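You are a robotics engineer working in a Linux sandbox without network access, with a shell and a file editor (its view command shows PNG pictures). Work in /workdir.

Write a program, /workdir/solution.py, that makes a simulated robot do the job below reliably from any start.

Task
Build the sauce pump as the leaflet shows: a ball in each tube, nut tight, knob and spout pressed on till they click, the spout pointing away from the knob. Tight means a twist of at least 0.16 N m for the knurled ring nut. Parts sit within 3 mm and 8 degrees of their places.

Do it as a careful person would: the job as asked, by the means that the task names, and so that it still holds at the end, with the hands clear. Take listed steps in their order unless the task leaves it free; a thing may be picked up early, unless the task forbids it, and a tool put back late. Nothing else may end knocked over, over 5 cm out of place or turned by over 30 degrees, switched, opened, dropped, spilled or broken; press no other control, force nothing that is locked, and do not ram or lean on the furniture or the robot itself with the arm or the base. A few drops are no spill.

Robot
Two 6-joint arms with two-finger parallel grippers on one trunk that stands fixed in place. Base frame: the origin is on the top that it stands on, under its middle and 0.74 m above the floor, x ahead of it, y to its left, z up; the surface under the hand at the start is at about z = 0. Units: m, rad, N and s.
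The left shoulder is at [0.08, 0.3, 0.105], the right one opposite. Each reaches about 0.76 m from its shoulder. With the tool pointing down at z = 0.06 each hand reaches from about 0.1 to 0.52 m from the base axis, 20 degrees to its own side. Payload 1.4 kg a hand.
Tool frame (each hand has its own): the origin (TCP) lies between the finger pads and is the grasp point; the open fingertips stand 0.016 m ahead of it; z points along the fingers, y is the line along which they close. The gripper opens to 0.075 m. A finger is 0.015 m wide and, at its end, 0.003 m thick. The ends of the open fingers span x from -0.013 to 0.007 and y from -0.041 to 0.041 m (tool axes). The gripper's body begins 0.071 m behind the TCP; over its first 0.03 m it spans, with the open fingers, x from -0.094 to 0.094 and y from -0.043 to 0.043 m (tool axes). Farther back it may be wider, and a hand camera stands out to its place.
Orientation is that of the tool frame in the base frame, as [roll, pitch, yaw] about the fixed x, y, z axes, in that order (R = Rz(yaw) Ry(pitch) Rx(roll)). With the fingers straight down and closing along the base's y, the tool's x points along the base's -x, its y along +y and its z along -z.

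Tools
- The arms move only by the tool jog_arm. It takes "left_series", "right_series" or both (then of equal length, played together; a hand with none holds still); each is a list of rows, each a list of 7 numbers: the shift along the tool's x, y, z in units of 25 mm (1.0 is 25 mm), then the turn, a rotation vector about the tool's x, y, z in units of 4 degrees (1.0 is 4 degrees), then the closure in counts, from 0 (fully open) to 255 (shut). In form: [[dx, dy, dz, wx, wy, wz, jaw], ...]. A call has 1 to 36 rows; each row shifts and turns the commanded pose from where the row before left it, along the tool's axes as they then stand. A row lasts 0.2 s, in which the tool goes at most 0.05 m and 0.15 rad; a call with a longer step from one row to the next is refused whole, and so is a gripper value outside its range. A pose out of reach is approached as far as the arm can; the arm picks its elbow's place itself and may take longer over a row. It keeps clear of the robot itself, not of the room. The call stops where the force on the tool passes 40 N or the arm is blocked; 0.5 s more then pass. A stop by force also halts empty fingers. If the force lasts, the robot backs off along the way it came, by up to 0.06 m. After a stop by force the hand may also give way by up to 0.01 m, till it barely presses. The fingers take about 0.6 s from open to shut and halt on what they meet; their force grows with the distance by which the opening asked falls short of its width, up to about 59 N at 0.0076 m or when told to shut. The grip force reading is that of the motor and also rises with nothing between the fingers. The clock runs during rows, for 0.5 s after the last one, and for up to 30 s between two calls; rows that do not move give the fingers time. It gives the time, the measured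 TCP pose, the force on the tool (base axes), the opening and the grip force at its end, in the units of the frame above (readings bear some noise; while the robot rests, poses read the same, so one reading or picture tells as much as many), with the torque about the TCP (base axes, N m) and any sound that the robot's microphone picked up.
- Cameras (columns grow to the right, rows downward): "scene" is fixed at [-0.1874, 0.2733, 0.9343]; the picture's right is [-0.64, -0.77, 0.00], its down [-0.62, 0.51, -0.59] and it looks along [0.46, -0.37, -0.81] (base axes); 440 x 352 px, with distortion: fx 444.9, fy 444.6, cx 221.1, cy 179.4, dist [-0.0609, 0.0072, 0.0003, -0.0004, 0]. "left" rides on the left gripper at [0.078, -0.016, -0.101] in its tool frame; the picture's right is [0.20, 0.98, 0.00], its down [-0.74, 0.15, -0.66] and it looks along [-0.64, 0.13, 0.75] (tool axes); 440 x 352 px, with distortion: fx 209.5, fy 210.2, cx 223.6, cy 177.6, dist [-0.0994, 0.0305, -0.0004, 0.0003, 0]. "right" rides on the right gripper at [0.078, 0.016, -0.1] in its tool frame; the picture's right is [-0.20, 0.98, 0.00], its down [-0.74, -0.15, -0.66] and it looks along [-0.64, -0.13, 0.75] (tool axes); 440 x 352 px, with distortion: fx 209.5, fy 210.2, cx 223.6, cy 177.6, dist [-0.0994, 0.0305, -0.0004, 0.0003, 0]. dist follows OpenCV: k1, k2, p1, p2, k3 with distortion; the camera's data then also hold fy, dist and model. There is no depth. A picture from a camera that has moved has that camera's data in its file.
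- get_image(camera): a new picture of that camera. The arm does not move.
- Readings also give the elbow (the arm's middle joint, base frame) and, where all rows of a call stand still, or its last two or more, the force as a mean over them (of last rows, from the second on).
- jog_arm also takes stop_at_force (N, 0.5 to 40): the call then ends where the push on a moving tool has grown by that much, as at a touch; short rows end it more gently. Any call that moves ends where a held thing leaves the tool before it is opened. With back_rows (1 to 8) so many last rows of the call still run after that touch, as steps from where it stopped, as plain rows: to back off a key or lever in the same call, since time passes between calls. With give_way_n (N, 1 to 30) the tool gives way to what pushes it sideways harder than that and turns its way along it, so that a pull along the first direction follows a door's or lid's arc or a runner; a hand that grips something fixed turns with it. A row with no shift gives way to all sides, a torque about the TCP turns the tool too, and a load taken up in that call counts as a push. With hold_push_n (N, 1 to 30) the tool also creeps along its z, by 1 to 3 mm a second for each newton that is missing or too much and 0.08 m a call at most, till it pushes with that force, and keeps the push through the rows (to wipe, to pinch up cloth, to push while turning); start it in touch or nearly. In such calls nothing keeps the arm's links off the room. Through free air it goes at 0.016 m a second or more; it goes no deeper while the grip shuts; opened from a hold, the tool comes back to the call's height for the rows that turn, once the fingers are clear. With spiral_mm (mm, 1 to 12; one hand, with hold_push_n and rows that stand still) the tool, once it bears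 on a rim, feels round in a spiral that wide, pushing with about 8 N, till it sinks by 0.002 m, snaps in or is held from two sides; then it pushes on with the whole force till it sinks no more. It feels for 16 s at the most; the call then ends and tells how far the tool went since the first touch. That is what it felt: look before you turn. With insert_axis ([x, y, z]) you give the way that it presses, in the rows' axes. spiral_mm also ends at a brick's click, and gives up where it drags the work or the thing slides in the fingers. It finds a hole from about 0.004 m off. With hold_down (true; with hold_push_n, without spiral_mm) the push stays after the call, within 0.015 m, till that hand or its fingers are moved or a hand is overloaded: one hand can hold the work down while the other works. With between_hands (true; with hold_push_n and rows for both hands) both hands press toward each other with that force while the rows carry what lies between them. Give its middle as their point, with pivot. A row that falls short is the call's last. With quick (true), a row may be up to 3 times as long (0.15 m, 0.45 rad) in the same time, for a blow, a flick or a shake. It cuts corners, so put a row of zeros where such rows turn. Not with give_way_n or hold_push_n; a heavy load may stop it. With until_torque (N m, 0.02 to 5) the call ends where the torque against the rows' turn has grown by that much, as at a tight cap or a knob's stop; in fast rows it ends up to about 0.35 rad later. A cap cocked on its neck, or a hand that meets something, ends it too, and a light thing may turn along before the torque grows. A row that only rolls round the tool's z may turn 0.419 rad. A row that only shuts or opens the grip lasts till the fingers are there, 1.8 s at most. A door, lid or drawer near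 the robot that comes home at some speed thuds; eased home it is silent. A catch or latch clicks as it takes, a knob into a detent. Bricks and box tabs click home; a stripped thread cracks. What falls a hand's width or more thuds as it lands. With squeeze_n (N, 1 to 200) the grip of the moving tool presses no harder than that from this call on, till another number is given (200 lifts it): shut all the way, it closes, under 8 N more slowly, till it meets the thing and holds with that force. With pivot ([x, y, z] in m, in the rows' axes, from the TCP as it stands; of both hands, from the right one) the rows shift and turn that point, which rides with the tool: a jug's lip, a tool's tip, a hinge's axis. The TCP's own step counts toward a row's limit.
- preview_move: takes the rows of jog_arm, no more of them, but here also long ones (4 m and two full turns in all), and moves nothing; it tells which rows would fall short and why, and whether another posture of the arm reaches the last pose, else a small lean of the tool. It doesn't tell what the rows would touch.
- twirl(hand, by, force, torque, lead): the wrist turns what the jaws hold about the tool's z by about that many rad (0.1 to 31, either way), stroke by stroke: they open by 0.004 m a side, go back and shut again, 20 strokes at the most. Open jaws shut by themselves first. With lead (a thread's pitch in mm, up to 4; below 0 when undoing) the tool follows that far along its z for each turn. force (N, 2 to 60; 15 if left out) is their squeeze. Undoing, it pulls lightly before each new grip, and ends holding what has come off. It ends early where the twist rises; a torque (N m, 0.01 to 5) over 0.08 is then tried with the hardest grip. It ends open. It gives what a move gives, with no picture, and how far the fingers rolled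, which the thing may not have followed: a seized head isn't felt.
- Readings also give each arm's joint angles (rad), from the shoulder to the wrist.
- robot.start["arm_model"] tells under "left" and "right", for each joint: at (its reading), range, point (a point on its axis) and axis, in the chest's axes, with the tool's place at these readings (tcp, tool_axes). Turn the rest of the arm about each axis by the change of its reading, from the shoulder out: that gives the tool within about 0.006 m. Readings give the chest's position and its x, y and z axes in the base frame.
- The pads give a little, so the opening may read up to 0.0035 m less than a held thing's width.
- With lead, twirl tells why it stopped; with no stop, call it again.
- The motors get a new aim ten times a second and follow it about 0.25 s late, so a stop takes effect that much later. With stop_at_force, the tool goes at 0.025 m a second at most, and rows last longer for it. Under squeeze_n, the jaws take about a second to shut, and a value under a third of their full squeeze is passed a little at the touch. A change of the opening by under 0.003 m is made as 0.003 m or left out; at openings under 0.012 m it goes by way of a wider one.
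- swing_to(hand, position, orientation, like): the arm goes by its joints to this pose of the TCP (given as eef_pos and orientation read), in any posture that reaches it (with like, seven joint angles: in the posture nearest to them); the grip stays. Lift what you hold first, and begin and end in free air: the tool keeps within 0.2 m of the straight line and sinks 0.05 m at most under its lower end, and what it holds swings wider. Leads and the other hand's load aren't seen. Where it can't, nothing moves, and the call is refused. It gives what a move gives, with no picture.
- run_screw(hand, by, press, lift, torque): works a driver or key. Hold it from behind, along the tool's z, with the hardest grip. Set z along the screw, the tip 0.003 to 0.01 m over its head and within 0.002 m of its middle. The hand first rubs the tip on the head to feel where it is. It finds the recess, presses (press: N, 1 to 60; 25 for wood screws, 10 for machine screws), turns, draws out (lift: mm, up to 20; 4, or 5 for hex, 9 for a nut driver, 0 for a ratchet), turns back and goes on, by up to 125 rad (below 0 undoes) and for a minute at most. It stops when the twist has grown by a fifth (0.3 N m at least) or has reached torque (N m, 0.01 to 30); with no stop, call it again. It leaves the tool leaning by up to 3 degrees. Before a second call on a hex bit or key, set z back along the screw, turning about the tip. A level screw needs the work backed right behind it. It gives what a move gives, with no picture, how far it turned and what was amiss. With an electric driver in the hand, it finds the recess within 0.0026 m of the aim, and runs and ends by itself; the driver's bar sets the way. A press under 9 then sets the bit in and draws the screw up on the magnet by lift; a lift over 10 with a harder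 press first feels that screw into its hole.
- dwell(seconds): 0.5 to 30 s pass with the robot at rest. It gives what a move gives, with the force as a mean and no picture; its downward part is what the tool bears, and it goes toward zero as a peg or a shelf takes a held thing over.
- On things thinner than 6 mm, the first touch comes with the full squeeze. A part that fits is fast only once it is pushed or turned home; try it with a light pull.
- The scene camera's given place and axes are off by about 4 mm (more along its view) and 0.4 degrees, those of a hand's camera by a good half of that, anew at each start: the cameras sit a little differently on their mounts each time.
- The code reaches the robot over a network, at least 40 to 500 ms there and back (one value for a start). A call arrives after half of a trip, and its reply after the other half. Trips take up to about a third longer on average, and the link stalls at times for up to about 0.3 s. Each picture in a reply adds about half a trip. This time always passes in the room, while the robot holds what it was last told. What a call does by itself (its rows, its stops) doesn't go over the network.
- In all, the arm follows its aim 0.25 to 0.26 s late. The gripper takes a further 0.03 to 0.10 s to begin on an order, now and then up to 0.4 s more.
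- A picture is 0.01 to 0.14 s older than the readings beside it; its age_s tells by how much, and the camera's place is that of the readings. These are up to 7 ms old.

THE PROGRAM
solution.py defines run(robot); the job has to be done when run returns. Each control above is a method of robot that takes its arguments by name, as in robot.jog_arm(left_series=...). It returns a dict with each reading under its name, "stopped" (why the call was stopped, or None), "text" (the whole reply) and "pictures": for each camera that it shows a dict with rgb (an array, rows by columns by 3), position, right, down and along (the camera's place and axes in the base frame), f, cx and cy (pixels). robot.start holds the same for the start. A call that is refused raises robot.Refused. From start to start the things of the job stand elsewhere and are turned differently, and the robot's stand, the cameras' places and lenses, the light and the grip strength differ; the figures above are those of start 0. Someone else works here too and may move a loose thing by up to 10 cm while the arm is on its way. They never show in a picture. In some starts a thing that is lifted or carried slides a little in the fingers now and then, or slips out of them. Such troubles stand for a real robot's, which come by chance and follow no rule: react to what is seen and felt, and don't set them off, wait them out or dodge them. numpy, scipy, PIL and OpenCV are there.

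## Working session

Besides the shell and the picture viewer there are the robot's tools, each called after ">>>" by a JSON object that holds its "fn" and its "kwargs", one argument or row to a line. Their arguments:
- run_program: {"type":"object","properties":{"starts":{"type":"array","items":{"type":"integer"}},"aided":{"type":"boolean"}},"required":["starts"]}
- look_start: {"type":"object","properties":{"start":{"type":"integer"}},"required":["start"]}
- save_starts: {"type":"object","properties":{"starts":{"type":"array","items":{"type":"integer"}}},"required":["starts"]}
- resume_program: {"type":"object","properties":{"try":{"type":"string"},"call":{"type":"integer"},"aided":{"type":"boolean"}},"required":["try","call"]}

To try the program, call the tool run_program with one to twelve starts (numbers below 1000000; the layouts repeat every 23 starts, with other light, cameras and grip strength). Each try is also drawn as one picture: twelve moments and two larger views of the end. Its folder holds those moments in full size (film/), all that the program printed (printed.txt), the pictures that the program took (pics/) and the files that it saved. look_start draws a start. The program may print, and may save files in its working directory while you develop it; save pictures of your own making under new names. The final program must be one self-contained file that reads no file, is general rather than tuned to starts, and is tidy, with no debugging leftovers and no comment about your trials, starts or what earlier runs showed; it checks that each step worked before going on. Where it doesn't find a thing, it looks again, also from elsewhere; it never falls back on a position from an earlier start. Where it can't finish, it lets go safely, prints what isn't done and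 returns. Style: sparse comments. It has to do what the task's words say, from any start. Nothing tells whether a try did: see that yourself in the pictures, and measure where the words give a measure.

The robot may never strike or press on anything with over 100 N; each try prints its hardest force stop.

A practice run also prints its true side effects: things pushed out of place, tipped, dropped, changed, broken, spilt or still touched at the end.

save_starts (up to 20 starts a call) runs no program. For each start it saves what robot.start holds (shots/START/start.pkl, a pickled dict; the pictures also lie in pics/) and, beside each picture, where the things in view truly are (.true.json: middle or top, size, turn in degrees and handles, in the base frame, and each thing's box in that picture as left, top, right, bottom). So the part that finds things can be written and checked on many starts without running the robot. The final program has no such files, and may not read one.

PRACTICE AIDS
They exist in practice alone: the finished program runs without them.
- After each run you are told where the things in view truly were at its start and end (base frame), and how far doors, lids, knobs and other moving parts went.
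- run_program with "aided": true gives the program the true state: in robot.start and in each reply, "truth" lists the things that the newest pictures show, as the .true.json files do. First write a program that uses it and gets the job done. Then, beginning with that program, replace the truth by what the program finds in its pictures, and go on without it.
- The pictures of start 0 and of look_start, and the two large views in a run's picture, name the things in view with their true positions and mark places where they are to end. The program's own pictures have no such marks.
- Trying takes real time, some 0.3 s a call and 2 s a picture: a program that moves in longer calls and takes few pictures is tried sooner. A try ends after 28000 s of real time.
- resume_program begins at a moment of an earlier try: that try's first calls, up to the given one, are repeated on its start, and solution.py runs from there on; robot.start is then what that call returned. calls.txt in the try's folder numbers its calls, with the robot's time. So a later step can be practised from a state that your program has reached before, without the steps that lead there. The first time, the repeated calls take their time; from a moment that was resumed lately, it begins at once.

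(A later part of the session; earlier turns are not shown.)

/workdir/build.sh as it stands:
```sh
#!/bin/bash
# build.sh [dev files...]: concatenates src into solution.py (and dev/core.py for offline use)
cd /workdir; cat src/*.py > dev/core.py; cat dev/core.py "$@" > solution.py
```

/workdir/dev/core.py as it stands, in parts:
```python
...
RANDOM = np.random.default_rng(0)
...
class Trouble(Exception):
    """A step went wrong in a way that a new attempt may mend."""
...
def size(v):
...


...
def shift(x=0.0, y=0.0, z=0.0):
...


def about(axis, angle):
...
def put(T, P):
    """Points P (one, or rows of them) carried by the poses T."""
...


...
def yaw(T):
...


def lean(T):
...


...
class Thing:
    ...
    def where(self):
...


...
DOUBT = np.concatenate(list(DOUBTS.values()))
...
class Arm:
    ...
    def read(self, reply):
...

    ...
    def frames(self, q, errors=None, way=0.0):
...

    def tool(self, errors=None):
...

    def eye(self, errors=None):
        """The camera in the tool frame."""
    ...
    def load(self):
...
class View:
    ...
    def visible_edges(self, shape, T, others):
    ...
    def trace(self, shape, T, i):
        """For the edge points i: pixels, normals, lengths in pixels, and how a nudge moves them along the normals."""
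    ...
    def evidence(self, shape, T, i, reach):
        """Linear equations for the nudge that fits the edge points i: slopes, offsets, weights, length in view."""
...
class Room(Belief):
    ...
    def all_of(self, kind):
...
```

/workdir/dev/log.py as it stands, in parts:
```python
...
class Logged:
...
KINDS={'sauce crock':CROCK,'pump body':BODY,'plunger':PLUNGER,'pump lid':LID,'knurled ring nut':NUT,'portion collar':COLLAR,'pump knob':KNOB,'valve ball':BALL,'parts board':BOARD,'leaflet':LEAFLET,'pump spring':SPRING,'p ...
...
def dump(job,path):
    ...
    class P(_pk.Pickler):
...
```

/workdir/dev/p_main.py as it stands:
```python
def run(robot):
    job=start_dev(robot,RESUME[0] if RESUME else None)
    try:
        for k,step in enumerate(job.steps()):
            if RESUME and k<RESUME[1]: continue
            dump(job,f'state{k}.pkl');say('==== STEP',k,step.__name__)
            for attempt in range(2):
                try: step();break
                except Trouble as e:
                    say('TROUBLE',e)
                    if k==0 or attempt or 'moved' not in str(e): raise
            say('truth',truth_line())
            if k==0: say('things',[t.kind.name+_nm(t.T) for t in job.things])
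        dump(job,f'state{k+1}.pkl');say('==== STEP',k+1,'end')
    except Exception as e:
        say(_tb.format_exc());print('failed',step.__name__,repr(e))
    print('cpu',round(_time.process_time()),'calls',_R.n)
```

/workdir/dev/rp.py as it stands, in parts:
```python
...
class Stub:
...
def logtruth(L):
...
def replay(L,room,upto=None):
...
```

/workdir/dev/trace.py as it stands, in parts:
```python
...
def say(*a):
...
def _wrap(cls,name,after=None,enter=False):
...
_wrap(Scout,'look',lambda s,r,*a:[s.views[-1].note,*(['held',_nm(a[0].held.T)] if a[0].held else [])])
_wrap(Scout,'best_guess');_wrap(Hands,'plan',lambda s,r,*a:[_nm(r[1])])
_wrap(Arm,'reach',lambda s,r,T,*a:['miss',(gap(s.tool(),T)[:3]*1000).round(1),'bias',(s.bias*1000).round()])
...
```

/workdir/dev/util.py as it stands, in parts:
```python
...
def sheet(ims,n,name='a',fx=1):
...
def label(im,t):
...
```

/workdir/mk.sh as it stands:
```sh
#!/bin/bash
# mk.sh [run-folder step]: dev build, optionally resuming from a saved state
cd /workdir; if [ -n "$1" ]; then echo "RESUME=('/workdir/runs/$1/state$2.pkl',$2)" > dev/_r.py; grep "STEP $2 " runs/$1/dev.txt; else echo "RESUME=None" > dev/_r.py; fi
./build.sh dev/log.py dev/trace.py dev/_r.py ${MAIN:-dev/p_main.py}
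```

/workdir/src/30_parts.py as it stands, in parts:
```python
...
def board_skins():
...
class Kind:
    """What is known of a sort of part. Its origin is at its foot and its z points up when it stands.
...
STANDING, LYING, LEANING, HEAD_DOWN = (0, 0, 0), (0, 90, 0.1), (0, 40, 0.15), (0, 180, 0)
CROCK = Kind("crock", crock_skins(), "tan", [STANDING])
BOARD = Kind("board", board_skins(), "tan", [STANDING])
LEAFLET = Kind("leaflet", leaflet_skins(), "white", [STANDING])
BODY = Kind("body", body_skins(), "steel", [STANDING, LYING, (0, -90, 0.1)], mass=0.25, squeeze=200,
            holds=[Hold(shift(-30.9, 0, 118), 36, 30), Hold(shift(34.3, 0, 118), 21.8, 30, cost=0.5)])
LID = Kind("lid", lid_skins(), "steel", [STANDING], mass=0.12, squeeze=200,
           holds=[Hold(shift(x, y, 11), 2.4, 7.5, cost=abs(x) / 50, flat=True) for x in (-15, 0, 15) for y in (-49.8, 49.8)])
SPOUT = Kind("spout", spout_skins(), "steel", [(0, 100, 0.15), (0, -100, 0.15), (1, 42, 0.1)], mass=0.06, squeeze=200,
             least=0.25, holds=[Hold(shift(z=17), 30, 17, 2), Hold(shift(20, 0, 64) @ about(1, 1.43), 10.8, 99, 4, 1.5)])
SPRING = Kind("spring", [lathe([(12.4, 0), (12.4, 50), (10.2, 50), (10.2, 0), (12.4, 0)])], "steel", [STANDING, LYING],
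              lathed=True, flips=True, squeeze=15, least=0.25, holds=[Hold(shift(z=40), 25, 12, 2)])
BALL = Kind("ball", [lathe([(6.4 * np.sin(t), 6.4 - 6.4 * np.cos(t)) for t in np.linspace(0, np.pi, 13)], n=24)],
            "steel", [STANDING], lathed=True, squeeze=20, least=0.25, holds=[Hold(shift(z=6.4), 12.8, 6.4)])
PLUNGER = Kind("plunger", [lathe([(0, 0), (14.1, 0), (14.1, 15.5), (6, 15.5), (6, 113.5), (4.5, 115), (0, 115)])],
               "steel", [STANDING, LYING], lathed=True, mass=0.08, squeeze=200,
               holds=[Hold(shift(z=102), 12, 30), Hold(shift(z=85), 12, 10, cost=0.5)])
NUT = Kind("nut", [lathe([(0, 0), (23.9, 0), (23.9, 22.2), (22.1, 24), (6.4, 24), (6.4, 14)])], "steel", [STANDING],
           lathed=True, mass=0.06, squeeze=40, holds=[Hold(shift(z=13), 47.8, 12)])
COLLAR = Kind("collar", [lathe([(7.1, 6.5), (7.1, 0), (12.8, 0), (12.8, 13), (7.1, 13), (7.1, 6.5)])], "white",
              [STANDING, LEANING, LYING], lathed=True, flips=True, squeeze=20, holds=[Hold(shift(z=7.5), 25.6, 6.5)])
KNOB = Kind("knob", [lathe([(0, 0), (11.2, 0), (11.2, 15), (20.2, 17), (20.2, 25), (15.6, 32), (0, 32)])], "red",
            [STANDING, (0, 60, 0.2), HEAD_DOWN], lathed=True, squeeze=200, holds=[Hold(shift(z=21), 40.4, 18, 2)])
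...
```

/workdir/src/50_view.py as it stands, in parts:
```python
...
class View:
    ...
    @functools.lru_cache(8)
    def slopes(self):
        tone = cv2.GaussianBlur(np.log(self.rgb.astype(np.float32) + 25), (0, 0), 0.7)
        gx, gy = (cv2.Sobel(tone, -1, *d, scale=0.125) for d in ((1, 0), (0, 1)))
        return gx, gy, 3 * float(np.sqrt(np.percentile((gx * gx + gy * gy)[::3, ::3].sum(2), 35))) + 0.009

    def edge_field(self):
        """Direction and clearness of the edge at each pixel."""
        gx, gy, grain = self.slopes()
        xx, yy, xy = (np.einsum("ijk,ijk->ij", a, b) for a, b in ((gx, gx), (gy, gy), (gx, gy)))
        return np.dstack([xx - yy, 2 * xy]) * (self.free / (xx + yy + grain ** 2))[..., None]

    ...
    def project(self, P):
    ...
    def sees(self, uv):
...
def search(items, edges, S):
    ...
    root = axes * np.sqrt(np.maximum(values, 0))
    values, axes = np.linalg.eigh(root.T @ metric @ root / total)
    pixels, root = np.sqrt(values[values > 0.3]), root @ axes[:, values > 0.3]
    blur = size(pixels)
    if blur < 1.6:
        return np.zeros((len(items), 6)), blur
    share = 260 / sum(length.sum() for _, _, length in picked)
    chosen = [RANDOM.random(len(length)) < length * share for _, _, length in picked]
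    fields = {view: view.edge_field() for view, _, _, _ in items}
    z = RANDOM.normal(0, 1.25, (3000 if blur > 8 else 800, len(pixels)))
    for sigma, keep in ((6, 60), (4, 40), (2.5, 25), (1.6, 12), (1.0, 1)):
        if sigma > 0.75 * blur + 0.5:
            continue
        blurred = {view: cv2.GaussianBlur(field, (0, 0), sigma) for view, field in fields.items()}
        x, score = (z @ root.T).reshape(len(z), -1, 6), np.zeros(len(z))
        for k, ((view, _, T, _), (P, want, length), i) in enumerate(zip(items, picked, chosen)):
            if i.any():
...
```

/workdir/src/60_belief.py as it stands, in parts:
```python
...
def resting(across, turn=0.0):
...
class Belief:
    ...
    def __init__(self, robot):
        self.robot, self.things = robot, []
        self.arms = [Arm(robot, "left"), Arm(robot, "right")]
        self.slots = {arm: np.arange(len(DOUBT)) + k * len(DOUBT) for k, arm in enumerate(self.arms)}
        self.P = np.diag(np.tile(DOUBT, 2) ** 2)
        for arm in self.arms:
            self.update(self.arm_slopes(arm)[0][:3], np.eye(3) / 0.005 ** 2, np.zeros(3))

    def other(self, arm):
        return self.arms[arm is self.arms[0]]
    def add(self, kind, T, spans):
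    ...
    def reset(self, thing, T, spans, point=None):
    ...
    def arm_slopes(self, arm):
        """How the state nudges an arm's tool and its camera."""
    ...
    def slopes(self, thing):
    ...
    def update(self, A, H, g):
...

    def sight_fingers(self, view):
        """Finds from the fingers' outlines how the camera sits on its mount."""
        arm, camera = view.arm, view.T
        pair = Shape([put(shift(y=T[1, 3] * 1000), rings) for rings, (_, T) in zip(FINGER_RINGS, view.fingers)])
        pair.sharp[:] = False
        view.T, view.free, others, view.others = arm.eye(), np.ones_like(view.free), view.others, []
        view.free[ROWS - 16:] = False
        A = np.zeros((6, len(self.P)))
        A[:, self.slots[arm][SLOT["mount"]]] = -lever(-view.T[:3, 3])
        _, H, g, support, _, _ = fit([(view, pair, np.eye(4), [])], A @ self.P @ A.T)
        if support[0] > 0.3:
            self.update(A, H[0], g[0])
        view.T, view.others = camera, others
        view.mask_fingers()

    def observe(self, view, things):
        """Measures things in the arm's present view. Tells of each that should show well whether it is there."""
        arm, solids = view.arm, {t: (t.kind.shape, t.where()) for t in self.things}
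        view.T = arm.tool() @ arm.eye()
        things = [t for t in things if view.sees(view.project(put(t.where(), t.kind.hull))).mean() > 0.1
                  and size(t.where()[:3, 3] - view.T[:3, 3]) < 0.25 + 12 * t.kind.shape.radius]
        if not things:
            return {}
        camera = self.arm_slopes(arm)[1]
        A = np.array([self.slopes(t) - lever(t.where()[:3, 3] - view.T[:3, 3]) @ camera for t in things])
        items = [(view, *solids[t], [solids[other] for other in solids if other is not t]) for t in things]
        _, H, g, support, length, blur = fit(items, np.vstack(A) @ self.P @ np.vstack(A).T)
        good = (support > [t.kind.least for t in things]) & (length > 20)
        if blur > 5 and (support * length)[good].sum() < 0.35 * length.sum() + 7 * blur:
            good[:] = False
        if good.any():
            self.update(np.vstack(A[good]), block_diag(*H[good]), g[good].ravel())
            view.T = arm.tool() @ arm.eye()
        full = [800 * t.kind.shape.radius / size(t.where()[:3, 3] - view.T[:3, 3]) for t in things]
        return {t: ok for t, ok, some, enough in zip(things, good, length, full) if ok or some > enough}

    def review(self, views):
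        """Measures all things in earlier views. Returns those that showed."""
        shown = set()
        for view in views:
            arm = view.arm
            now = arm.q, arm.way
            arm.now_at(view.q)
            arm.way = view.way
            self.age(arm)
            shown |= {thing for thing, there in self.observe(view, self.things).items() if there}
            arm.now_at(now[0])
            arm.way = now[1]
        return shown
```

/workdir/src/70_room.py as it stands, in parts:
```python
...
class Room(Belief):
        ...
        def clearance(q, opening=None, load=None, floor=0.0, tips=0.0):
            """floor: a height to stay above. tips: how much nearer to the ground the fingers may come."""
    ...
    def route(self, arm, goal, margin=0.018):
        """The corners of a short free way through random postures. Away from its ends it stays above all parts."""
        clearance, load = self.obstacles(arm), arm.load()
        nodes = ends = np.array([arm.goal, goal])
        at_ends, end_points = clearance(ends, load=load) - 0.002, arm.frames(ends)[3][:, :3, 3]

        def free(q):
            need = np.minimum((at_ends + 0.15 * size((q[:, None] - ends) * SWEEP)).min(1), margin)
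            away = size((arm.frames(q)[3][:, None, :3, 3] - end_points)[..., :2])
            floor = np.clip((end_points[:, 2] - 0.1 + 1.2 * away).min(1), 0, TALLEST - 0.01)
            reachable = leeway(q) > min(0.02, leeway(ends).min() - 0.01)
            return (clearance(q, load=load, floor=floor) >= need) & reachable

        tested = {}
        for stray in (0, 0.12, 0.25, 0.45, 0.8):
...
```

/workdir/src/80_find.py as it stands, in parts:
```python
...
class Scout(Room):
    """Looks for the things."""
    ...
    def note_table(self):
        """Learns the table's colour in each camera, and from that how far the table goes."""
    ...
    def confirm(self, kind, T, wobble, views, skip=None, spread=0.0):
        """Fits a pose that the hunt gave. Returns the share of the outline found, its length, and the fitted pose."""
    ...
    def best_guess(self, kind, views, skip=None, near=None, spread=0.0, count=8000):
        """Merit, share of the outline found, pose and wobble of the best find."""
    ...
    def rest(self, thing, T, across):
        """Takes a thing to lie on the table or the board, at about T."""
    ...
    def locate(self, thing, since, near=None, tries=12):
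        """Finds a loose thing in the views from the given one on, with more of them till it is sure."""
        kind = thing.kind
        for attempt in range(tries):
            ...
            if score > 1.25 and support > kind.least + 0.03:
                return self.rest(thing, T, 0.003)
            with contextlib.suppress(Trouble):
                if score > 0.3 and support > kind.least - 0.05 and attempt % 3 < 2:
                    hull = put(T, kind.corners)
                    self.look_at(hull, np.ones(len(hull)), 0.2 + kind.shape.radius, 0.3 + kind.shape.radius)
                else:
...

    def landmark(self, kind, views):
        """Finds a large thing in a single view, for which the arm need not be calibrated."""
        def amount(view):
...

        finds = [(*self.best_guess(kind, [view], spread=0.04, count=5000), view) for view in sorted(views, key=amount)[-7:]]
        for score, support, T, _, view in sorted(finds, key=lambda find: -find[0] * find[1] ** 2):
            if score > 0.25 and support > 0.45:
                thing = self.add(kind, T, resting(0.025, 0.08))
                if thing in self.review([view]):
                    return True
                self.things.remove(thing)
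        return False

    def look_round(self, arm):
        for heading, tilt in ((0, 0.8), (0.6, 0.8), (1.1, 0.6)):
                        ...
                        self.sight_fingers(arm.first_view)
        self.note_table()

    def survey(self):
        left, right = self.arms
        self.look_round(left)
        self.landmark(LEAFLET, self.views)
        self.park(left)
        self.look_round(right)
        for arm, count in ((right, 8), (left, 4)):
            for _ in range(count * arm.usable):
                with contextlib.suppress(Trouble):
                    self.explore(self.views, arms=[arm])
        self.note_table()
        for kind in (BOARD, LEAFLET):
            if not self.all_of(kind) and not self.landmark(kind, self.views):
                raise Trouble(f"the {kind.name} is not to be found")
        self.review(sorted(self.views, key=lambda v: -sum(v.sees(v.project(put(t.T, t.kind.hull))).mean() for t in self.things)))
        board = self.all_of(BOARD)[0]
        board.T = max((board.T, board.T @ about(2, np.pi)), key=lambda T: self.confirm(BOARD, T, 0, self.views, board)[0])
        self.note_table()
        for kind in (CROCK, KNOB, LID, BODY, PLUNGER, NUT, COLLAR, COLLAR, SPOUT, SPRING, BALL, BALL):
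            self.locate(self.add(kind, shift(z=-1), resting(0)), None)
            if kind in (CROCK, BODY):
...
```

```bash
cd /workdir && python - <<'E'
import re
def sub(f,a,b):
    s=open(f).read();assert s.count(a)==1,(f,a,s.count(a));open(f,'w').write(s.replace(a,b))
sub('src/50_view.py','''    def slopes(self):
        tone = cv2.GaussianBlur(np.log(self.rgb.astype(np.float32) + 25), (0, 0), 0.7)''','''    def slopes(self, coarse=False):
        rgb = cv2.medianBlur(self.rgb, 5) if coarse else self.rgb
        tone = cv2.GaussianBlur(np.log(rgb.astype(np.float32) + 25), (0, 0), 0.7)''')
sub('src/50_view.py','''    def edge_field(self):
        """Direction and clearness of the edge at each pixel."""
        gx, gy, grain = self.slopes()''','''    def edge_field(self, coarse=False):
        """Direction and clearness of the edge at each pixel. A coarse field leaves out thin lines."""
        gx, gy, grain = self.slopes(True) if coarse else self.slopes()''')
sub('src/50_view.py','fields = {view: view.edge_field() for view, _, _, _ in items}','''coarse = blur > 4 and any(shape.radius > 0.2 for _, shape, _, _ in items)
    fields = {view: view.edge_field(coarse) for view in {item[0] for item in items}}''')
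sub('src/30_parts.py','BOARD = Kind("board", board_skins(), "tan", [STANDING])','BOARD = Kind("board", board_skins(), "tan", [STANDING], least=0.45)')
sub('src/30_parts.py','"white", [STANDING])\nBODY','"white", [STANDING], least=0.7)\nBODY')
sub('src/60_belief.py','''        self.P = np.diag(np.tile(DOUBT, 2) ** 2)
        for arm in self.arms:
            self.update(self.arm_slopes(arm)[0][:3], np.eye(3) / 0.005 ** 2, np.zeros(3))
''','''        self.P = np.diag(np.tile(DOUBT, 2) ** 2)
        for arm in self.arms:
            self.update(self.arm_slopes(arm)[0][:3], np.eye(3) / 0.005 ** 2, np.zeros(3))
        self.unlearned = self.P.copy()
''')
sub('src/60_belief.py','''    def sight_fingers(self, view):''','''    def unlearn(self):
        self.P = np.pad(self.unlearned, (0, len(self.P) - len(self.unlearned)))
        for arm in self.arms:
            arm.errors = np.zeros(len(DOUBT))
            if arm.usable:
                self.sight_fingers(arm.first_view)

    def sight_fingers(self, view):''')
sub('src/60_belief.py','''        view.T = arm.tool() @ arm.eye()
        things = [t for''','''        view.T, view.found = arm.tool() @ arm.eye(), 0.0
        things = [t for''')
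sub('src/60_belief.py','''            view.T = arm.tool() @ arm.eye()
        full =''','''            view.T, view.found = arm.tool() @ arm.eye(), (support ** 2 * length)[good].sum()
        full =''')
sub('src/60_belief.py','''            arm.way = now[1]
        return shown
''','''            arm.way = now[1]
        return shown

    def calibrate(self, views):
        """Fits the arms and the standing things anew to the views, in several orders, and keeps the best outcome."""
        outcomes, poses = [], [t.T for t in self.things]
        shown = np.array([sum(v.sees(v.project(put(t.T, t.kind.hull))).mean() for t in self.things) for v in views])
        for attempt in range(4):
            self.unlearn()
            for thing, T in zip(self.things, poses):
                self.reset(thing, T, resting(0.02, 0.07 * (not thing.kind.lathed)))
            order = [views[i] for i in np.argsort(-shown * RANDOM.uniform(1 - 0.3 * attempt, 1, len(views)))]
            self.review(order)
            self.review([view for view in order if not view.found] + order[:4])
            outcomes.append((sum(v.found for v in views), self.P, [a.errors for a in self.arms], [t.T for t in self.things]))
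        _, self.P, errors, poses = max(outcomes, key=lambda outcome: outcome[0])
        for arm, each in zip(self.arms, errors):
            arm.errors = each
        for thing, T in zip(self.things, poses):
            thing.T = T
        self.review(views)
''')
sub('src/80_find.py','''            if score > 0.25 and support > 0.45:
                thing = self.add(kind, T, resting(0.025, 0.08))
                if thing in self.review([view]):
                    return True
                self.things.remove(thing)
        return False
''','XX') if 0 else None
s=open('src/80_find.py').read()
i=s.index('        finds = [(*self.best_guess(kind, [view], spread');j=s.index('    def look_round')
s=s[:i]+'''        finds = [self.best_guess(kind, [view], spread=0.04, count=5000) for view in sorted(views, key=amount)[-7:]]
        finds = [(score * support ** 2, T) for score, support, T, _ in finds if score > 0.25 and support > 0.45]
        if finds:
            weights, T = (np.array(part) for part in zip(*finds))
            apart = size(T[:, None, :2, 3] - T[:, :2, 3]) + 0.2 * abs(np.sin(yaw(T)[:, None] - yaw(T)))
            self.add(kind, T[(np.exp(-(apart / 0.05) ** 2) @ weights).argmax()], resting(0.025, 0.08))
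        return bool(finds)

'''+s[j:]
i=s.index('        self.note_table()\n        for kind in (BOARD, LEAFLET):')
s=s[:i]+'''        self.note_table()
        self.chart()

    def chart(self):
        for kind in (BOARD, LEAFLET):
            if not self.all_of(kind) and not self.landmark(kind, self.views):
                raise Trouble(f"the {kind.name} is not to be found")
        self.calibrate(self.views)
        board = self.all_of(BOARD)[0]
        board.T = max((board.T, board.T @ about(2, np.pi)), key=lambda T: self.confirm(BOARD, T, 0, self.views, board)[0])
        for kind in (CROCK, KNOB, LID):
            score, support, T, _ = self.best_guess(kind, self.views)
            if score > 1 and support > kind.least:
                self.rest(self.add(kind, T, resting(0)), T, 0.003)
        self.calibrate(self.views)
        self.note_table()
        self.things = self.things[:2]
        for kind in (CROCK, KNOB, LID, BODY, PLUNGER, NUT, COLLAR, COLLAR, SPOUT, SPRING, BALL, BALL):
            self.locate(self.add(kind, shift(z=-1), resting(0)), None)
            if kind in (LID, NUT):
                self.review(self.views)
'''
open('src/80_find.py','w').write(s)
E
cat > dev/h2.py <<'E'
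from rp import *
import sys,time
class Stop(Exception): pass
for a in sys.argv[1:]:
    t0=time.time();L=load(f'/workdir/runs/{a}');tr=logtruth(L);sc=Scout(Stub(L));out=[]
    for v in replay(L,sc):
        sc.views.append(v)
        if v.arm.first_view is None: v.arm.first_view=v;v.arm.usable=True;sc.sight_fingers(v)
        if len(sc.views)==3: sc.note_table();sc.landmark(LEAFLET,sc.views)
        elif len(sc.views)>6: sc.observe(v,sc.things)
        if len(sc.views)==(20 if a<'014' else 18): break
    sc.note_table()
    def errs():
        r=[]
        for t in sc.things:
            O=[o for o in tr if KINDS[o['name']] is t.kind]
            if O:
                c=t.T[:2,3] if lean(t.T)<.2 else put(t.T,t.kind.shape.middle)[:2]
                o=min(O,key=lambda o:size(c-o['centre'][:2]));y=(np.degrees(yaw(t.T))-o['yaw']+90)%360-90
                r.append(f"{t.kind.name[:3]}{size(c-o['centre'][:2])*1000:.0f}"+(f'/{y:.0f}' if t.kind in(BOARD,LID,BODY) and abs(y)>2 else ''))
        return ' '.join(r)
    cal=sc.calibrate
    def c(V): cal(V);out.append(f'[{sum(v.found for v in V):.0f} {sum(v.found>0 for v in V)} {errs()}]')
    sc.calibrate=c
    def loc(thing,since):
        s,sup,T,_=sc.best_guess(thing.kind,sc.views,thing,None,count=6000 if thing.kind.lathed else 14000)
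        if s>1.25 and sup>thing.kind.least+.03: sc.rest(thing,T,.003)
        else: sc.things.remove(thing);out.append(f'?{thing.kind.name}{s:.1f}/{sup:.2f}')
    sc.locate=loc
    try: sc.chart()
    except Trouble as e: out.append(str(e))
    print(a,' '.join(out),'=>',errs(),round(time.time()-t0),flush=True)
E
./build.sh; export OMP_NUM_THREADS=1 OPENBLAS_NUM_THREADS=1; cd dev; (python h2.py 014_start{0,1,3,5} 013_start{0..3} > /tmp/a.txt 2>&1 &  python h2.py 013_start{4..11} > /tmp/b.txt 2>&1; wait); cat /tmp/a.txt /tmp/b.txt
```

```text
014_start0 [3834 14 lea4 boa2/180] [8244 17 lea3 boa3 cro3 kno3 lid3] ?spring0.8/0.36 ?ball1.2/0.57 ?ball1.2/0.57 => lea3 boa2 cro2 kno3 lid4 bod4 plu3 nut2 col2 col3 spo1 33
014_start1 [5069 14 lea2 boa1] [8629 18 lea2 boa1 cro2 kno0 lid2] ?spring0.8/0.43 ?ball0.7/0.45 ?ball0.7/0.43 => lea2 boa1 cro1 kno0 lid3 bod0 plu1 nut1 col2 col1 spo4 29
014_start3 [4296 14 lea5 boa2] [7596 18 lea2 boa1 cro2 kno2 lid2] ?spout0.8/0.21 ?spring0.8/0.34 ?ball0.9/0.45 ?ball0.9/0.44 => lea2 boa0 cro4 kno1 lid3 bod2 plu2 nut2 col1 col1 30
014_start5 [3611 13 lea10 boa8] [7817 18 lea11 boa9 cro6 kno10 lid8] ?collar1.1/0.68 ?spring1.0/0.37 ?ball0.8/0.43 ?ball0.7/0.43 => lea10 boa9 cro9 kno9 lid7 bod6 plu7 nut5 col6 spo9 30
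013_start0 [3656 16 lea7 boa3/179] [8078 20 lea1 boa1 cro1 kno3 lid2] ?ball1.2/0.53 ?ball1.2/0.52 => lea1 boa1 cro1 kno3 lid2 bod1 plu1 nut2 col2 col4 spo2 spr1 37
013_start1 [5930 16 lea1 boa1] [9185 18 lea2 boa1 cro1 kno1 lid4] ?ball0.3/0.48 => lea2 boa1 cro2 kno0 lid3 bod2 plu3 nut2 col2 col1 spo5 spr2 bal2 30
013_start2 [4439 10 lea4 boa3] [5560 10 lea4 boa4 cro6 kno3] ?lid0.4/0.35 ?body0.2/0.26 ?plunger1.0/0.46 ?ball1.0/0.51 ?ball1.1/0.52 => lea5 boa4 cro2 kno3 nut3 col4 col3 spo1 spr4 22
013_start3 [4752 19 lea1 boa1] [8325 20 lea1 boa1 cro1 kno1 lid3] ?collar1.1/0.67 ?spout0.8/0.21 ?spring0.9/0.35 ?ball0.9/0.46 ?ball0.9/0.46 => lea1 boa1 cro2 kno1 lid2 bod2 plu1 nut2 col2 33
013_start4 [4391 16 lea2 boa1] [8210 19 lea1 boa0 cro2 kno1 lid1] ?ball0.5/0.40 ?ball0.5/0.40 => lea1 boa1 cro1 kno2 lid2 bod1 plu1 nut1 col2 col2 spo1 spr1 37
013_start5 [5004 19 lea10 boa8] [8643 20 lea9 boa7 cro8 kno8 lid7/180] ?ball1.0/0.39 ?ball1.0/0.40 => lea9 boa8 cro10 kno8 lid6/180 bod7 plu7 nut6 col7 col8 spo6 spr7 33
013_start6 [7110 19 lea1 boa2] [9580 19 lea1 boa2 cro2 kno1 lid1] ?spring0.4/0.57 ?ball0.3/0.40 ?ball0.3/0.40 => lea1 boa2 cro2 kno1 lid1 bod1 plu1 nut1 col1 col1 spo5 33
013_start7 [4867 18 lea1 boa0] [8423 19 lea1 boa4 cro3 kno2 lid2] ?ball1.0/0.53 ?ball0.9/0.53 => lea1 boa4 cro2 kno1 lid2 bod2 plu1 nut1 col3 col4 spo6 spr3 33
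013_start8 [5014 19 lea2 boa1] [8509 20 lea2 boa2 cro2 kno2 lid1] ?spout0.6/0.18 ?spring1.1/0.34 ?ball0.6/0.52 ?ball0.6/0.52 => lea2 boa2 cro1 kno3 lid2 bod0 plu1 nut2 col3 col2 34
013_start9 [6527 18 lea1 boa1] [9223 18 lea1 boa2 cro4 kno1 lid2] ?collar0.9/0.75 ?spout0.4/0.45 ?spring0.8/0.40 ?ball0.3/0.53 ?ball0.3/0.53 => lea0 boa2 cro3 kno0 lid3 bod4 plu3 nut4 col4 34
013_start10 [3513 17 lea1 boa2] [8251 20 lea2 boa2 cro1 kno1 lid2] ?spout1.2/0.53 ?ball0.6/0.54 => lea1 boa2 cro1 kno1 lid2 bod2 plu2 nut2 col2 col2 spr2 bal4 39
013_start11 [5167 18 lea2 boa1] [8360 18 lea2 boa1 cro0 kno1 lid2] ?ball0.3/0.41 ?ball0.4/0.40 => lea2 boa1 cro0 kno1 lid2 bod1 plu1 nut1 col1 col0 spo2 spr0 31
```

```bash
cd /workdir && python - <<'E'
def sub(f,a,b):
    s=open(f).read();assert s.count(a)==1,(f,a,s.count(a));open(f,'w').write(s.replace(a,b))
sub('src/80_find.py','''        board = self.all_of(BOARD)[0]
        board.T = max((board.T, board.T @ about(2, np.pi)), key=lambda T: self.confirm(BOARD, T, 0, self.views, board)[0])
        for kind in (CROCK, KNOB, LID):''','''        for kind in (CROCK, KNOB, LID):''')
sub('src/80_find.py','''        self.calibrate(self.views)
        self.note_table()
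''','''        for _ in range(2):
            self.calibrate(self.views)
            if not any([self.turn_about(t) for t in self.things if t.kind in (BOARD, LID)]):
                break
        self.note_table()
''')
sub('src/80_find.py','''            if kind in (LID, NUT):
                self.review(self.views)
''','''            if kind in (LID, NUT):
                self.turn_about(self.all_of(LID)[0])
                self.review(self.views)
''')
sub('src/80_find.py','''    def look_round(self, arm):''','''    def agreement(self, thing, T, views):
        """How many pixels of the outline the views would confirm if the thing lay at T, less those they would not."""
        others, total = [(t.kind.shape, t.where()) for t in self.things if t is not thing], 0.0
        for view in views:
            _, offset, weight, length = view.evidence(thing.kind.shape, T, view.visible_edges(thing.kind.shape, T, others), 2)
            total += weight @ np.exp(-(offset / 1.5) ** 2) - 0.2 * length
        return total

    def turn_about(self, thing):
        """Settles which way round a nearly symmetric thing lies. Tells whether it had to be turned."""
        turned = thing.T @ about(2, np.pi)
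        wrong = self.agreement(thing, turned, self.views) > self.agreement(thing, thing.T, self.views)
        if wrong:
            thing.T = turned
        return wrong

    def look_round(self, arm):''')
s=open('dev/h2.py').read()
s=s.replace("    try: sc.chart()","""    ta=sc.turn_about
    def t2(t): out.append(f'{t.kind.name}:{sc.agreement(t,t.T,sc.views):.0f}/{sc.agreement(t,t.T@about(2,np.pi),sc.views):.0f}');return ta(t)
    sc.turn_about=t2
    if os.environ.get('Q'): sc.locate=lambda *a:(_ for _ in ()).throw(Trouble(''))
    try: sc.chart()""").replace('import sys,time','import sys,time,os')
open('dev/h2.py','w').write(s)
E
./build.sh; export OMP_NUM_THREADS=1 OPENBLAS_NUM_THREADS=1 Q=1; cd dev; (python h2.py 014_start{0,1,3,5} 013_start{0..3} > /tmp/a.txt 2>&1 &  python h2.py 013_start{4..11} > /tmp/b.txt 2>&1; wait); cat /tmp/a.txt /tmp/b.txt | sed 's/\[[^]]*\]//g'
```

```text
014_start0   board:1934/2306 lid:2402/2051  board:2312/1926 lid:2442/2089  => lea2 boa3 cro372 19
014_start1   board:1721/2010 lid:2971/2539  board:1998/1731 lid:2874/2464  => lea4 boa4 cro216 17
014_start3   board:2120/1734 lid:1748/2108  board:2116/1720 lid:2144/1750  => lea2 boa2 cro331 18
014_start5   board:2190/1836 lid:2690/2106  => lea10 boa9 cro398 14
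013_start0   board:2823/3400 lid:1546/1338  board:3407/2852 lid:1538/1326  => lea1 boa2 cro372 21
013_start1   board:3121/2686 lid:2568/2051  => lea3 boa2 cro216 14
013_start2   board:2250/1954  => lea4 boa3 cro511 10
013_start3   board:3200/2727 lid:1734/1473  => lea1 boa1 cro331 15
013_start4   board:3293/2741 lid:2207/1674  => lea2 boa1 cro350 16
013_start5   board:3390/2891 lid:2002/1608  => lea9 boa8 cro398 16
013_start6   board:3805/3191 lid:1495/1756  board:3801/3190 lid:1756/1480  => lea0 boa2 cro199 20
013_start7   board:2480/2027 lid:1980/1676  => lea3 boa2 cro328 15
013_start8   board:3453/2923 lid:1616/1307  => lea2 boa2 cro372 15
013_start9   board:3607/3032 lid:1340/1689  board:3621/3037 lid:1683/1333  => lea0 boa1 cro259 19
013_start10   board:2998/2451 lid:2070/1742  => lea2 boa3 cro371 17
013_start11   board:2764/2369 lid:1486/1146  => lea2 boa1 cro328 14
```

```bash
cd /workdir && cat > dev/ed.py <<'E'
def sub(f,a,b):
    f='/workdir/'+f;s=open(f).read();assert s.count(a)==1,(f,a[:80],s.count(a));open(f,'w').write(s.replace(a,b))
def cut(f,a,b,new):
    f='/workdir/'+f;s=open(f).read();assert s.count(a)==1,(f,a,s.count(a));i=s.index(a);j=s.index(b,i+1) if b else len(s);open(f,'w').write(s[:i]+new+s[j:])
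E
cat > /usr/local/bin/ed_ 2>/dev/null <<'E' || true
E
PYTHONPATH=dev python - <<'E'
from ed import *
sub('src/70_room.py','''        at_ends, end_points = clearance(ends, load=load) - 0.002, arm.frames(ends)[3][:, :3, 3]
''','''        at_ends, end_points = clearance(ends, load=load) - 0.002, arm.frames(ends)[3][:, :3, 3]
        lowest = put(arm.frames(ends)[3], np.zeros((1, 3)) if load is None else load)[..., 2].min(1)
''')
sub('src/70_room.py','np.clip((end_points[:, 2] - 0.1 + 1.2 * away)','np.clip((lowest - 0.1 + 1.2 * away)')
sub('src/80_find.py','''    def turn_about(self, thing):''','''    def turn_about(self, thing, views):''')
sub('src/80_find.py','self.agreement(thing, turned, self.views) > self.agreement(thing, thing.T, self.views)','self.agreement(thing, turned, views) > self.agreement(thing, thing.T, views)')
sub('src/80_find.py','[self.turn_about(t) for t','[self.turn_about(t, self.views) for t')
sub('src/80_find.py','''                self.turn_about(self.all_of(LID)[0])
''','')
sub('src/80_find.py','''                return self.rest(thing, T, 0.003)
''','''                self.rest(thing, T, 0.003)
                if kind is LID:
                    self.turn_about(thing, views)
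                return
''')
sub('dev/p_main.py',"say(_tb.format_exc());","dump(job,'fail.pkl');say(''.join(_tb.format_exc().splitlines(True)[-(1 if isinstance(e,Trouble) else 9):]));")
sub('dev/trace.py',"_wrap(Scout,'best_guess');","_wrap(Scout,'best_guess');_wrap(Belief,'calibrate',lambda s,r,V:[round(sum(v.found for v in V)),sum(v.found>0 for v in V),len(V)]);")
E
./mk.sh
```

```text
bash: /usr/local/bin/ed_: No such file or directory
```

>>> {"fn": "run_program", "kwargs": {
  "starts": [0,1,3,5],
  "aided": true
}}

```text
start 0: the program ran to its end; ended at 199 s after 73 calls; force stops 0; side effects: none; picture: runs/015_start0/film.png
truly, at the start (base frame, m): sauce crock middle [0.359, -0.099, 0.055], turned -75.0 degrees; pump body middle [0.179, 0.056, 0.065], turned 158.0 degrees; valve ball middle [0.424, -0.326, 0.017], turned -98.0 degrees; valve ball middle [0.368, -0.292, 0.017], turned -168.0 degrees; pump spring middle [0.335, -0.472, 0.013], turned -74.0 degrees; plunger middle [0.364, 0.116, 0.058], turned -99.0 degrees; pump lid middle [0.408, 0.304, 0.009], turned 178.0 degrees; portion collar middle [0.225, -0.038, 0.007], turned -4.0 degrees; portion collar middle [0.24, -0.237, 0.007], turned 46.0 degrees; knurled ring nut middle [0.282, 0.207, 0.012], turned 13.0 degrees; pump knob middle [0.524, -0.23, 0.016], turned -75.0 degrees; pump spout middle [0.367, -0.384, 0.015], turned 114.0 degrees; parts board middle [0.449, -0.4, 0.014], turned -80.0 degrees; leaflet middle [0.637, -0.023, 0.133], turned -75.0 degrees
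truly, at the end (base frame, m): sauce crock middle [0.359, -0.099, 0.055], turned -75.0 degrees; pump body middle [0.179, 0.056, 0.065], turned 158.0 degrees; pump spring middle [0.335, -0.472, 0.013], turned -74.0 degrees; plunger middle [0.364, 0.116, 0.058], turned -99.0 degrees; pump lid middle [0.408, 0.304, 0.009], turned 178.0 degrees; portion collar middle [0.225, -0.038, 0.007], turned -4.0 degrees; portion collar middle [0.24, -0.237, 0.007], turned 46.0 degrees; knurled ring nut middle [0.282, 0.207, 0.012], turned 13.0 degrees; pump knob middle [0.524, -0.23, 0.016], turned -75.0 degrees; pump spout middle [0.367, -0.384, 0.015], turned 114.0 degrees
failed survey Trouble('the ball is not to be found')
cpu 54 calls 73

start 1: the program ran to its end; ended at 277 s after 121 calls; force stops 0; side effects: pump ball1 is still touched; picture: runs/015_start1/film.png
truly, at the start (base frame, m): sauce crock middle [0.19, -0.102, 0.055], turned 50.0 degrees; pump body middle [0.305, 0.081, 0.065], turned -131.0 degrees; valve ball middle [0.349, -0.37, 0.017], turned 20.0 degrees; pump spring middle [0.224, -0.308, 0.025], turned 148.0 degrees; plunger middle [0.311, -0.005, 0.058], turned -42.0 degrees; pump lid middle [0.276, 0.254, 0.009], turned -22.0 degrees; portion collar middle [0.557, -0.436, 0.007], turned 0.0 degrees; portion collar middle [0.478, -0.4, 0.007], turned -137.0 degrees; knurled ring nut middle [0.101, -0.012, 0.012], turned 134.0 degrees; pump knob middle [0.524, -0.301, 0.016], turned -75.0 degrees; pump spout middle [0.524, -0.566, 0.013], turned -133.0 degrees; parts board middle [0.364, -0.368, 0.014], turned -77.0 degrees
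truly, at the end (base frame, m): sauce crock middle [0.186, -0.101, 0.055], turned 48.0 degrees; pump body middle [0.188, -0.1, 0.073], turned -132.0 degrees; valve ball middle [0.349, -0.37, 0.017], turned 20.0 degrees; valve ball middle [0.214, -0.207, 0.031], turned -15.0 degrees; pump spring middle [0.26, -0.218, 0.013], turned 109.0 degrees; plunger middle [0.311, -0.005, 0.058], turned -42.0 degrees; pump lid middle [0.276, 0.254, 0.009], turned -22.0 degrees; portion collar middle [0.557, -0.436, 0.007], turned 0.0 degrees; portion collar middle [0.478, -0.4, 0.007], turned -137.0 degrees; knurled ring nut middle [0.101, -0.012, 0.012], turned 134.0 degrees; pump knob middle [0.524, -0.301, 0.016], turned -75.0 degrees; pump spout middle [0.524, -0.566, 0.013], turned -133.0 degrees; parts board middle [0.364, -0.368, 0.014], turned -77.0 degrees; leaflet middle [0.637, -0.093, 0.133], turned -75.0 degrees
failed first_ball Trouble('the ball has slipped')
cpu 37 calls 121

start 3: the program ran to its end; ended at 378 s after 156 calls; force stops 0; side effects: pump spout is still touched; picture: runs/015_start3/film.png
truly, at the start (base frame, m): sauce crock middle [0.32, -0.086, 0.055], turned -69.0 degrees; pump body middle [0.187, 0.0, 0.065], turned -154.0 degrees; valve ball middle [0.382, -0.311, 0.017], turned -142.0 degrees; pump spring middle [0.51, -0.461, 0.025], turned -92.0 degrees; plunger middle [0.365, 0.1, 0.058], turned -94.0 degrees; pump lid middle [0.387, 0.268, 0.009], turned -149.0 degrees; portion collar middle [0.467, -0.436, 0.017], turned -119.0 degrees; portion collar middle [0.463, -0.201, 0.007], turned -155.0 degrees; knurled ring nut middle [0.238, 0.136, 0.012], turned 45.0 degrees; pump knob middle [0.527, -0.237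, 0.016], turned -50.0 degrees; pump spout middle [0.296, -0.361, 0.025], turned 159.0 degrees; parts board middle [0.393, -0.361, 0.014], turned -78.0 degrees; leaflet middle [0.637, -0.023, 0.133], turned -75.0 degrees
truly, at the end (base frame, m): sauce crock middle [0.32, -0.086, 0.055], turned -69.0 degrees; pump body middle [0.32, -0.086, 0.073], turned 113.0 degrees; valve ball middle [0.382, -0.311, 0.017], turned -142.0 degrees; valve ball middle [0.288, -0.223, 0.007], turned 175.0 degrees; pump spring middle [0.51, -0.461, 0.025], turned -92.0 degrees; plunger middle [0.365, 0.1, 0.058], turned -94.0 degrees; pump lid middle [0.387, 0.268, 0.009], turned -149.0 degrees; portion collar middle [0.467, -0.436, 0.017], turned -119.0 degrees; portion collar middle [0.463, -0.201, 0.007], turned -155.0 degrees; knurled ring nut middle [0.238, 0.136, 0.012], turned 45.0 degrees; pump knob middle [0.527, -0.237, 0.016], turned -50.0 degrees; pump spout middle [0.293, -0.352, 0.036], turned 159.0 degrees; parts board middle [0.393, -0.361, 0.014], turned -78.0 degrees
failed first_ball Trouble('the ball has slipped')
cpu 61 calls 156

start 5: the program ran to its end; ended at 452 s after 168 calls; force stops 0; side effects: pump ball0 is still touched; picture: runs/015_start5/film.png
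truly, at the start (base frame, m): sauce crock middle [0.354, -0.182, 0.055], turned -60.0 degrees; pump body middle [0.248, -0.062, 0.065], turned 158.0 degrees; valve ball middle [0.591, -0.389, 0.007], turned 95.0 degrees; valve ball middle [0.325, -0.5, 0.007], turned 72.0 degrees; pump spring middle [0.187, -0.192, 0.025], turned -61.0 degrees; plunger middle [0.321, 0.018, 0.058], turned -72.0 degrees; pump lid middle [0.413, 0.22, 0.009], turned -171.0 degrees; portion collar middle [0.584, -0.51, 0.007], turned 66.0 degrees; portion collar middle [0.292, -0.325, 0.007], turned 13.0 degrees; knurled ring nut middle [0.247, 0.181, 0.012], turned -52.0 degrees; pump knob middle [0.528, -0.307, 0.016], turned -62.0 degrees; pump spout middle [0.402, -0.625, 0.013], turned -87.0 degrees; parts board middle [0.435, -0.455, 0.014], turned -85.0 degrees
truly, at the end (base frame, m): sauce crock middle [0.4, -0.111, 0.055], turned -58.0 degrees; pump body middle [0.359, -0.187, 0.065], turned 120.0 degrees; valve ball middle [0.588, -0.387, 0.031], turned 96.0 degrees; pump spring middle [0.187, -0.192, 0.025], turned -61.0 degrees; plunger middle [0.321, 0.018, 0.058], turned -72.0 degrees; pump lid middle [0.413, 0.22, 0.009], turned -171.0 degrees; portion collar middle [0.584, -0.51, 0.007], turned 66.0 degrees; portion collar middle [0.292, -0.325, 0.007], turned 13.0 degrees; knurled ring nut middle [0.247, 0.181, 0.012], turned -52.0 degrees; pump knob middle [0.528, -0.307, 0.016], turned -62.0 degrees; pump spout middle [0.402, -0.625, 0.013], turned -87.0 degrees; parts board middle [0.435, -0.455, 0.014], turned -85.0 degrees; leaflet middle [0.637, -0.093, 0.133], turned -75.0 degrees
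failed first_ball Trouble('the ball has slipped')
cpu 63 calls 168
```

```bash
cd /workdir && cat > dev/lg.sh <<'E'
#!/bin/bash
# lg.sh run [from-pattern] [width]
awk -v p="${2:-STEP 1}" '$0~p{f=1} f' /workdir/runs/$1/dev.txt | sed -E 's/ +/ /g; s/ = None//; s/\[ /[/g; s/ \]/]/g' | cut -d' ' -f2,5- | cut -c1-${3:-150}
E
chmod +x dev/lg.sh; dev/lg.sh 015_start1
```

```text
50 ==== STEP 1 body
50 plan body seat = (left T[-30.9 -1.6 116.8]l142y-90 . 0.056 seat 0) T[-30.9 -1.6 116.8]l142y-90
50 > pick left body T[-30.9 -1.6 116.8]l142y-90 . 0.056
53 look left body = True leaf+76 boar+62 croc+65 plun+33 spou+34 body+60/0.1mm
54 reach T[315.2 112.6 134.2]l142y139 0.002 miss [0.4 -0.1 0.1] bias [0. 0. 0. 0. 0. 0.]
55 look left body = True leaf+71 boar+64 croc+68 spou+34 body+60/0.4mm
56 reach T[325.3 103.8 116.8]l142y139 0.001 miss [-0.6 -0.2 0.3] bias [0. 0. 0. 0. 0. 0.]
57 look left body = True leaf+73 boar+60 croc+58 spou+37 body+59/0.2mm
58 reach T[325.3 103.8 116.8]l142y139 0.001 miss [-0.3 -0.2 0.8] bias [0. 0. 0. 0. 0. 0.]
59 look left body = True leaf+74 boar+61 croc+60 spou+44 body+63/0.3mm
60 set_jaw 0 200 w 34.6
62 look left body = True leaf+70 boar+59 croc+61 spou+48 body+65/0.6mm held T[68.9 -30.9 92.1]l143y-90
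62 plan body seat = (left T[-30.8 -1.2 115.1]l143y-90 . 0.000 seat 0) T[-30.8 -1.2 115.1]l143y-90
62 > lower left seat 0
64 look left body = True leaf+93 boar-40 croc+45 plun+66 spou+38 spri+36 body+59/0.3mm held T[69.2 -30.8 91.8]l142y-90
69 reach T[209. -76.8 230.6]l142y140 0.001 miss [1.3 -0.1 1.2] bias [3. -12. -5. -19. 6. 1.]
70 look left body = True leaf+95 boar-28 croc+54 plun+69 spou+37 spri+25 body+58/0.1mm held T[69.3 -30.7 91.7]l142y-90
72 reach T[208.9 -76.7 230.6]l142y140 0.001 miss [-0. -0.2 -0.5] bias [1. -10. -11. -17. 6. 0.]
73 look left body = True leaf+94 boar-37 croc+50 plun+66 spou+39 spri+39 body+60/0.1mm held T[69.2 -30.7 91.7]l142y-90
78 reach T[208.8 -76.7 230.5]l142y140 0.001 miss [-0.1 -0.4 -0.5] bias [0. -12. -12. -15. 6. 1.]
79 look left body = True leaf+94 boar-39 croc+48 plun+68 spou+41 spri+35 body+58/0.1mm held T[69.3 -30.6 91.7]l142y-89
80 reach T[208.7 -76.6 151.5]l142y141 0.001 miss [-0.4 -0.3 -0.1] bias [0. -12. -12. -15. 6. 1.]
81 look left body = True leaf+94 boar+57 croc+38 plun+67 spou+44 body+62/0.5mm held T[69.7 -30.7 91.3]l142y-90
81 > enter left seat 0
82 height left seat 0 = 0.018
82 enter left seat 0 = True
82 height left seat 0 = 0.018
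83 > release left 0.048
84 set_jaw 0.048 w 47.7
87 look left body = True leaf+94 boar+60 croc+39 plun+69 spou+44 body+58/1.6mm
87 truth crock [0.19, -0.102] [0.0, 0.11] y50 t0 | body [0.191, -0.101] [0.008, 0.138] y-130 t0
87 ==== STEP 2 first_ball
87 plan ball seat = (right T[0.4 0.2 18.]l173y30 . 0.033 seat 14) T[0.4 0.2 18.]l173y30
87 > pick right ball T[0.4 0.2 18.]l173y30 . 0.033
90 look right ball = True boar+73 croc+48 body+36 spri-1 ball+40/0.7mm
95 reach T[205.1 -210.3 39.9]l173y-179 0.002 miss [3.8 1.4 -1.4] bias [3. 12. 0. -50. -33. 2.]
96 look right ball = False spri-2 ball-24/0.6mm
101 reach T[205.1 -210.3 39.9]l173y-179 0.002 miss [0.2 1.1 0.6] bias [2. 9. 1. -50. -4. 1.]
102 look right ball = False spri-2 ball-10/0.2mm
107 reach T[202.2 -210.3 18.1]l173y-179 0.001 miss [9.8 4.6 -3.4] bias [-3. 9. -2. -50. -11. -10.]
108 look right ball = True spri-1 ball+27/0.4mm
113 reach T[202.2 -210.2 18.1]l173y-179 0.001 miss [2.9 0.8 -0.6] bias [4. 10. -1. -50. -11. -4.]
114 look right ball = False spri-1 ball-8/0.6mm
117 reach T[202.2 -210.2 18.1]l173y-179 0.001 miss [0.3 0.4 -0.4] bias [0. 9. -2. -50. -10. -1.]
118 look right ball = False spri-1 ball-11/0.2mm
119 set_jaw 0 20 w 12.2
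121 look right ball boar+60 spri-2 held T[-3.1 0. 18.1]l172y30
121 !! pick the ball has slipped
121 TROUBLE the ball has slipped
121 <run_path>.Trouble: the ball has slipped
```

```bash
cd /workdir/dev && python sh.py 015_start1 79 87 90 96 108 121 -x1.4
```

```text
(no output)
```

View /workdir/v/a.png

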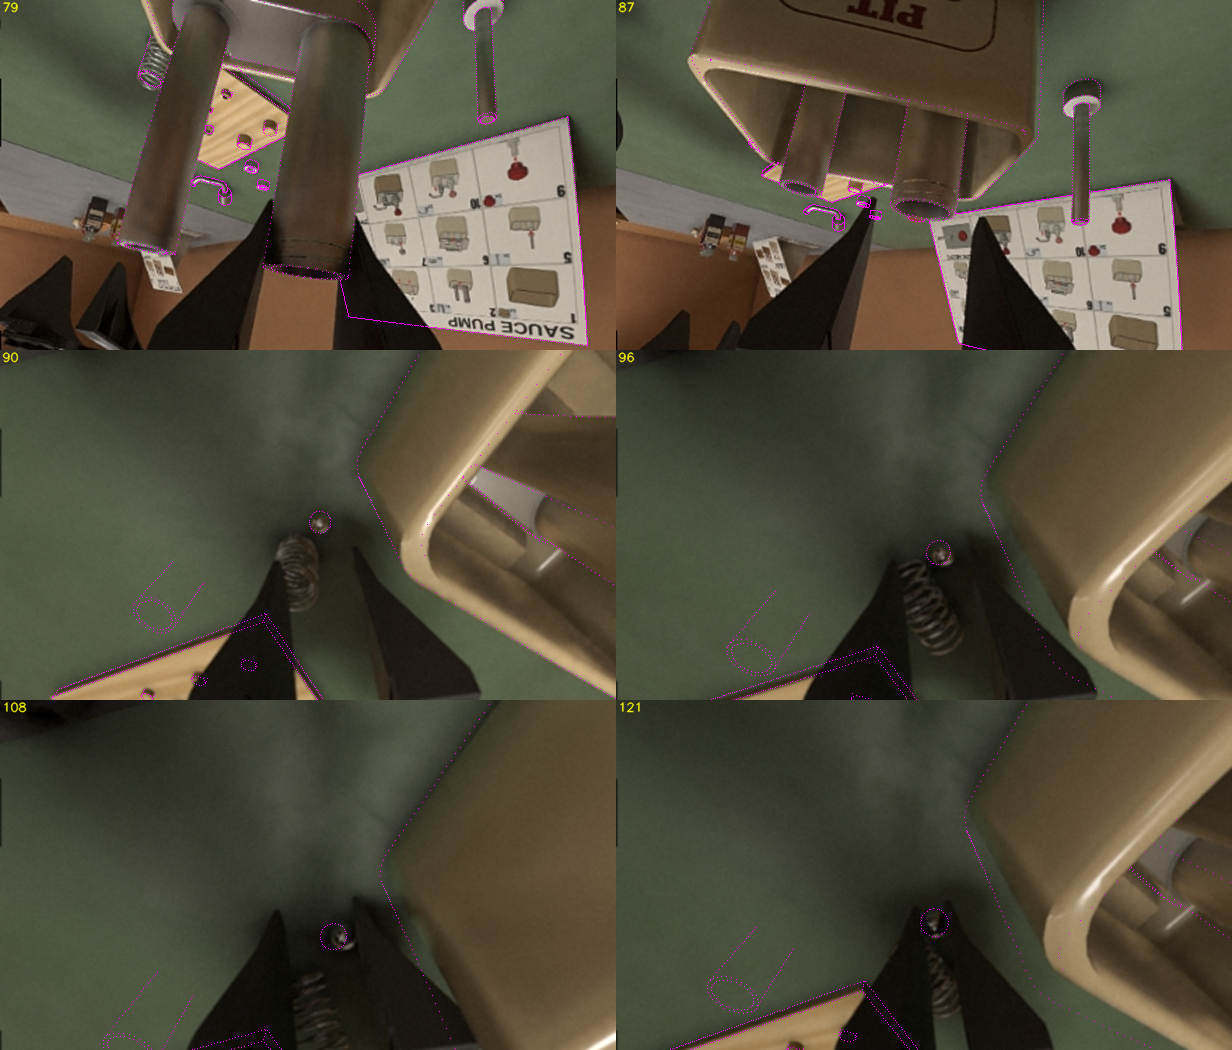

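```bash
cd /workdir && ls runs/015_start1 runs/015_start1/film; python -c "
import cv2
for f in ['film.png']:
    print(cv2.imread('runs/015_start1/'+f).shape)"
```

```text
runs/015_start1:
calls.txt
dev.txt
fail.pkl
film
film.png
log.pkl
pics
printed.txt
shots.pkl
solution.py
state0.pkl
state1.pkl
state2.pkl

runs/015_start1/film:
00_0s.png
01_14s.png
02_40s.png
03_59s.png
04_85s.png
05_96s.png
06_147s.png
07_165s.png
08_195s.png
09_219s.png
10_258s.png
11_277s.png
(1000, 1280, 3)
```

View /workdir/runs/015_start1/film.png

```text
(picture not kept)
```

```bash
cd /workdir/dev && ls ../runs/015_start1/pics | tail -12 | tr '\n' ' '; python - <<'E'
from rp import *
import os
P=sorted(glob.glob('/workdir/runs/015_start1/pics/*right.png'))
ims=[]
for p in (P[3],P[-3],P[-1]):
    im=cv2.imread(p)[:,:,::-1];im=(255*(im/255.)**.45).astype(np.uint8);ims.append(label(im[170:],os.path.basename(p)))
sheet(ims,1,fx=2)
E
```

```text
118_right.json 118_right.png 125_right.json 125_right.png 132_right.json 132_right.png 139_right.json 139_right.png 144_right.json 144_right.png 147_right.json 147_right.png 
```

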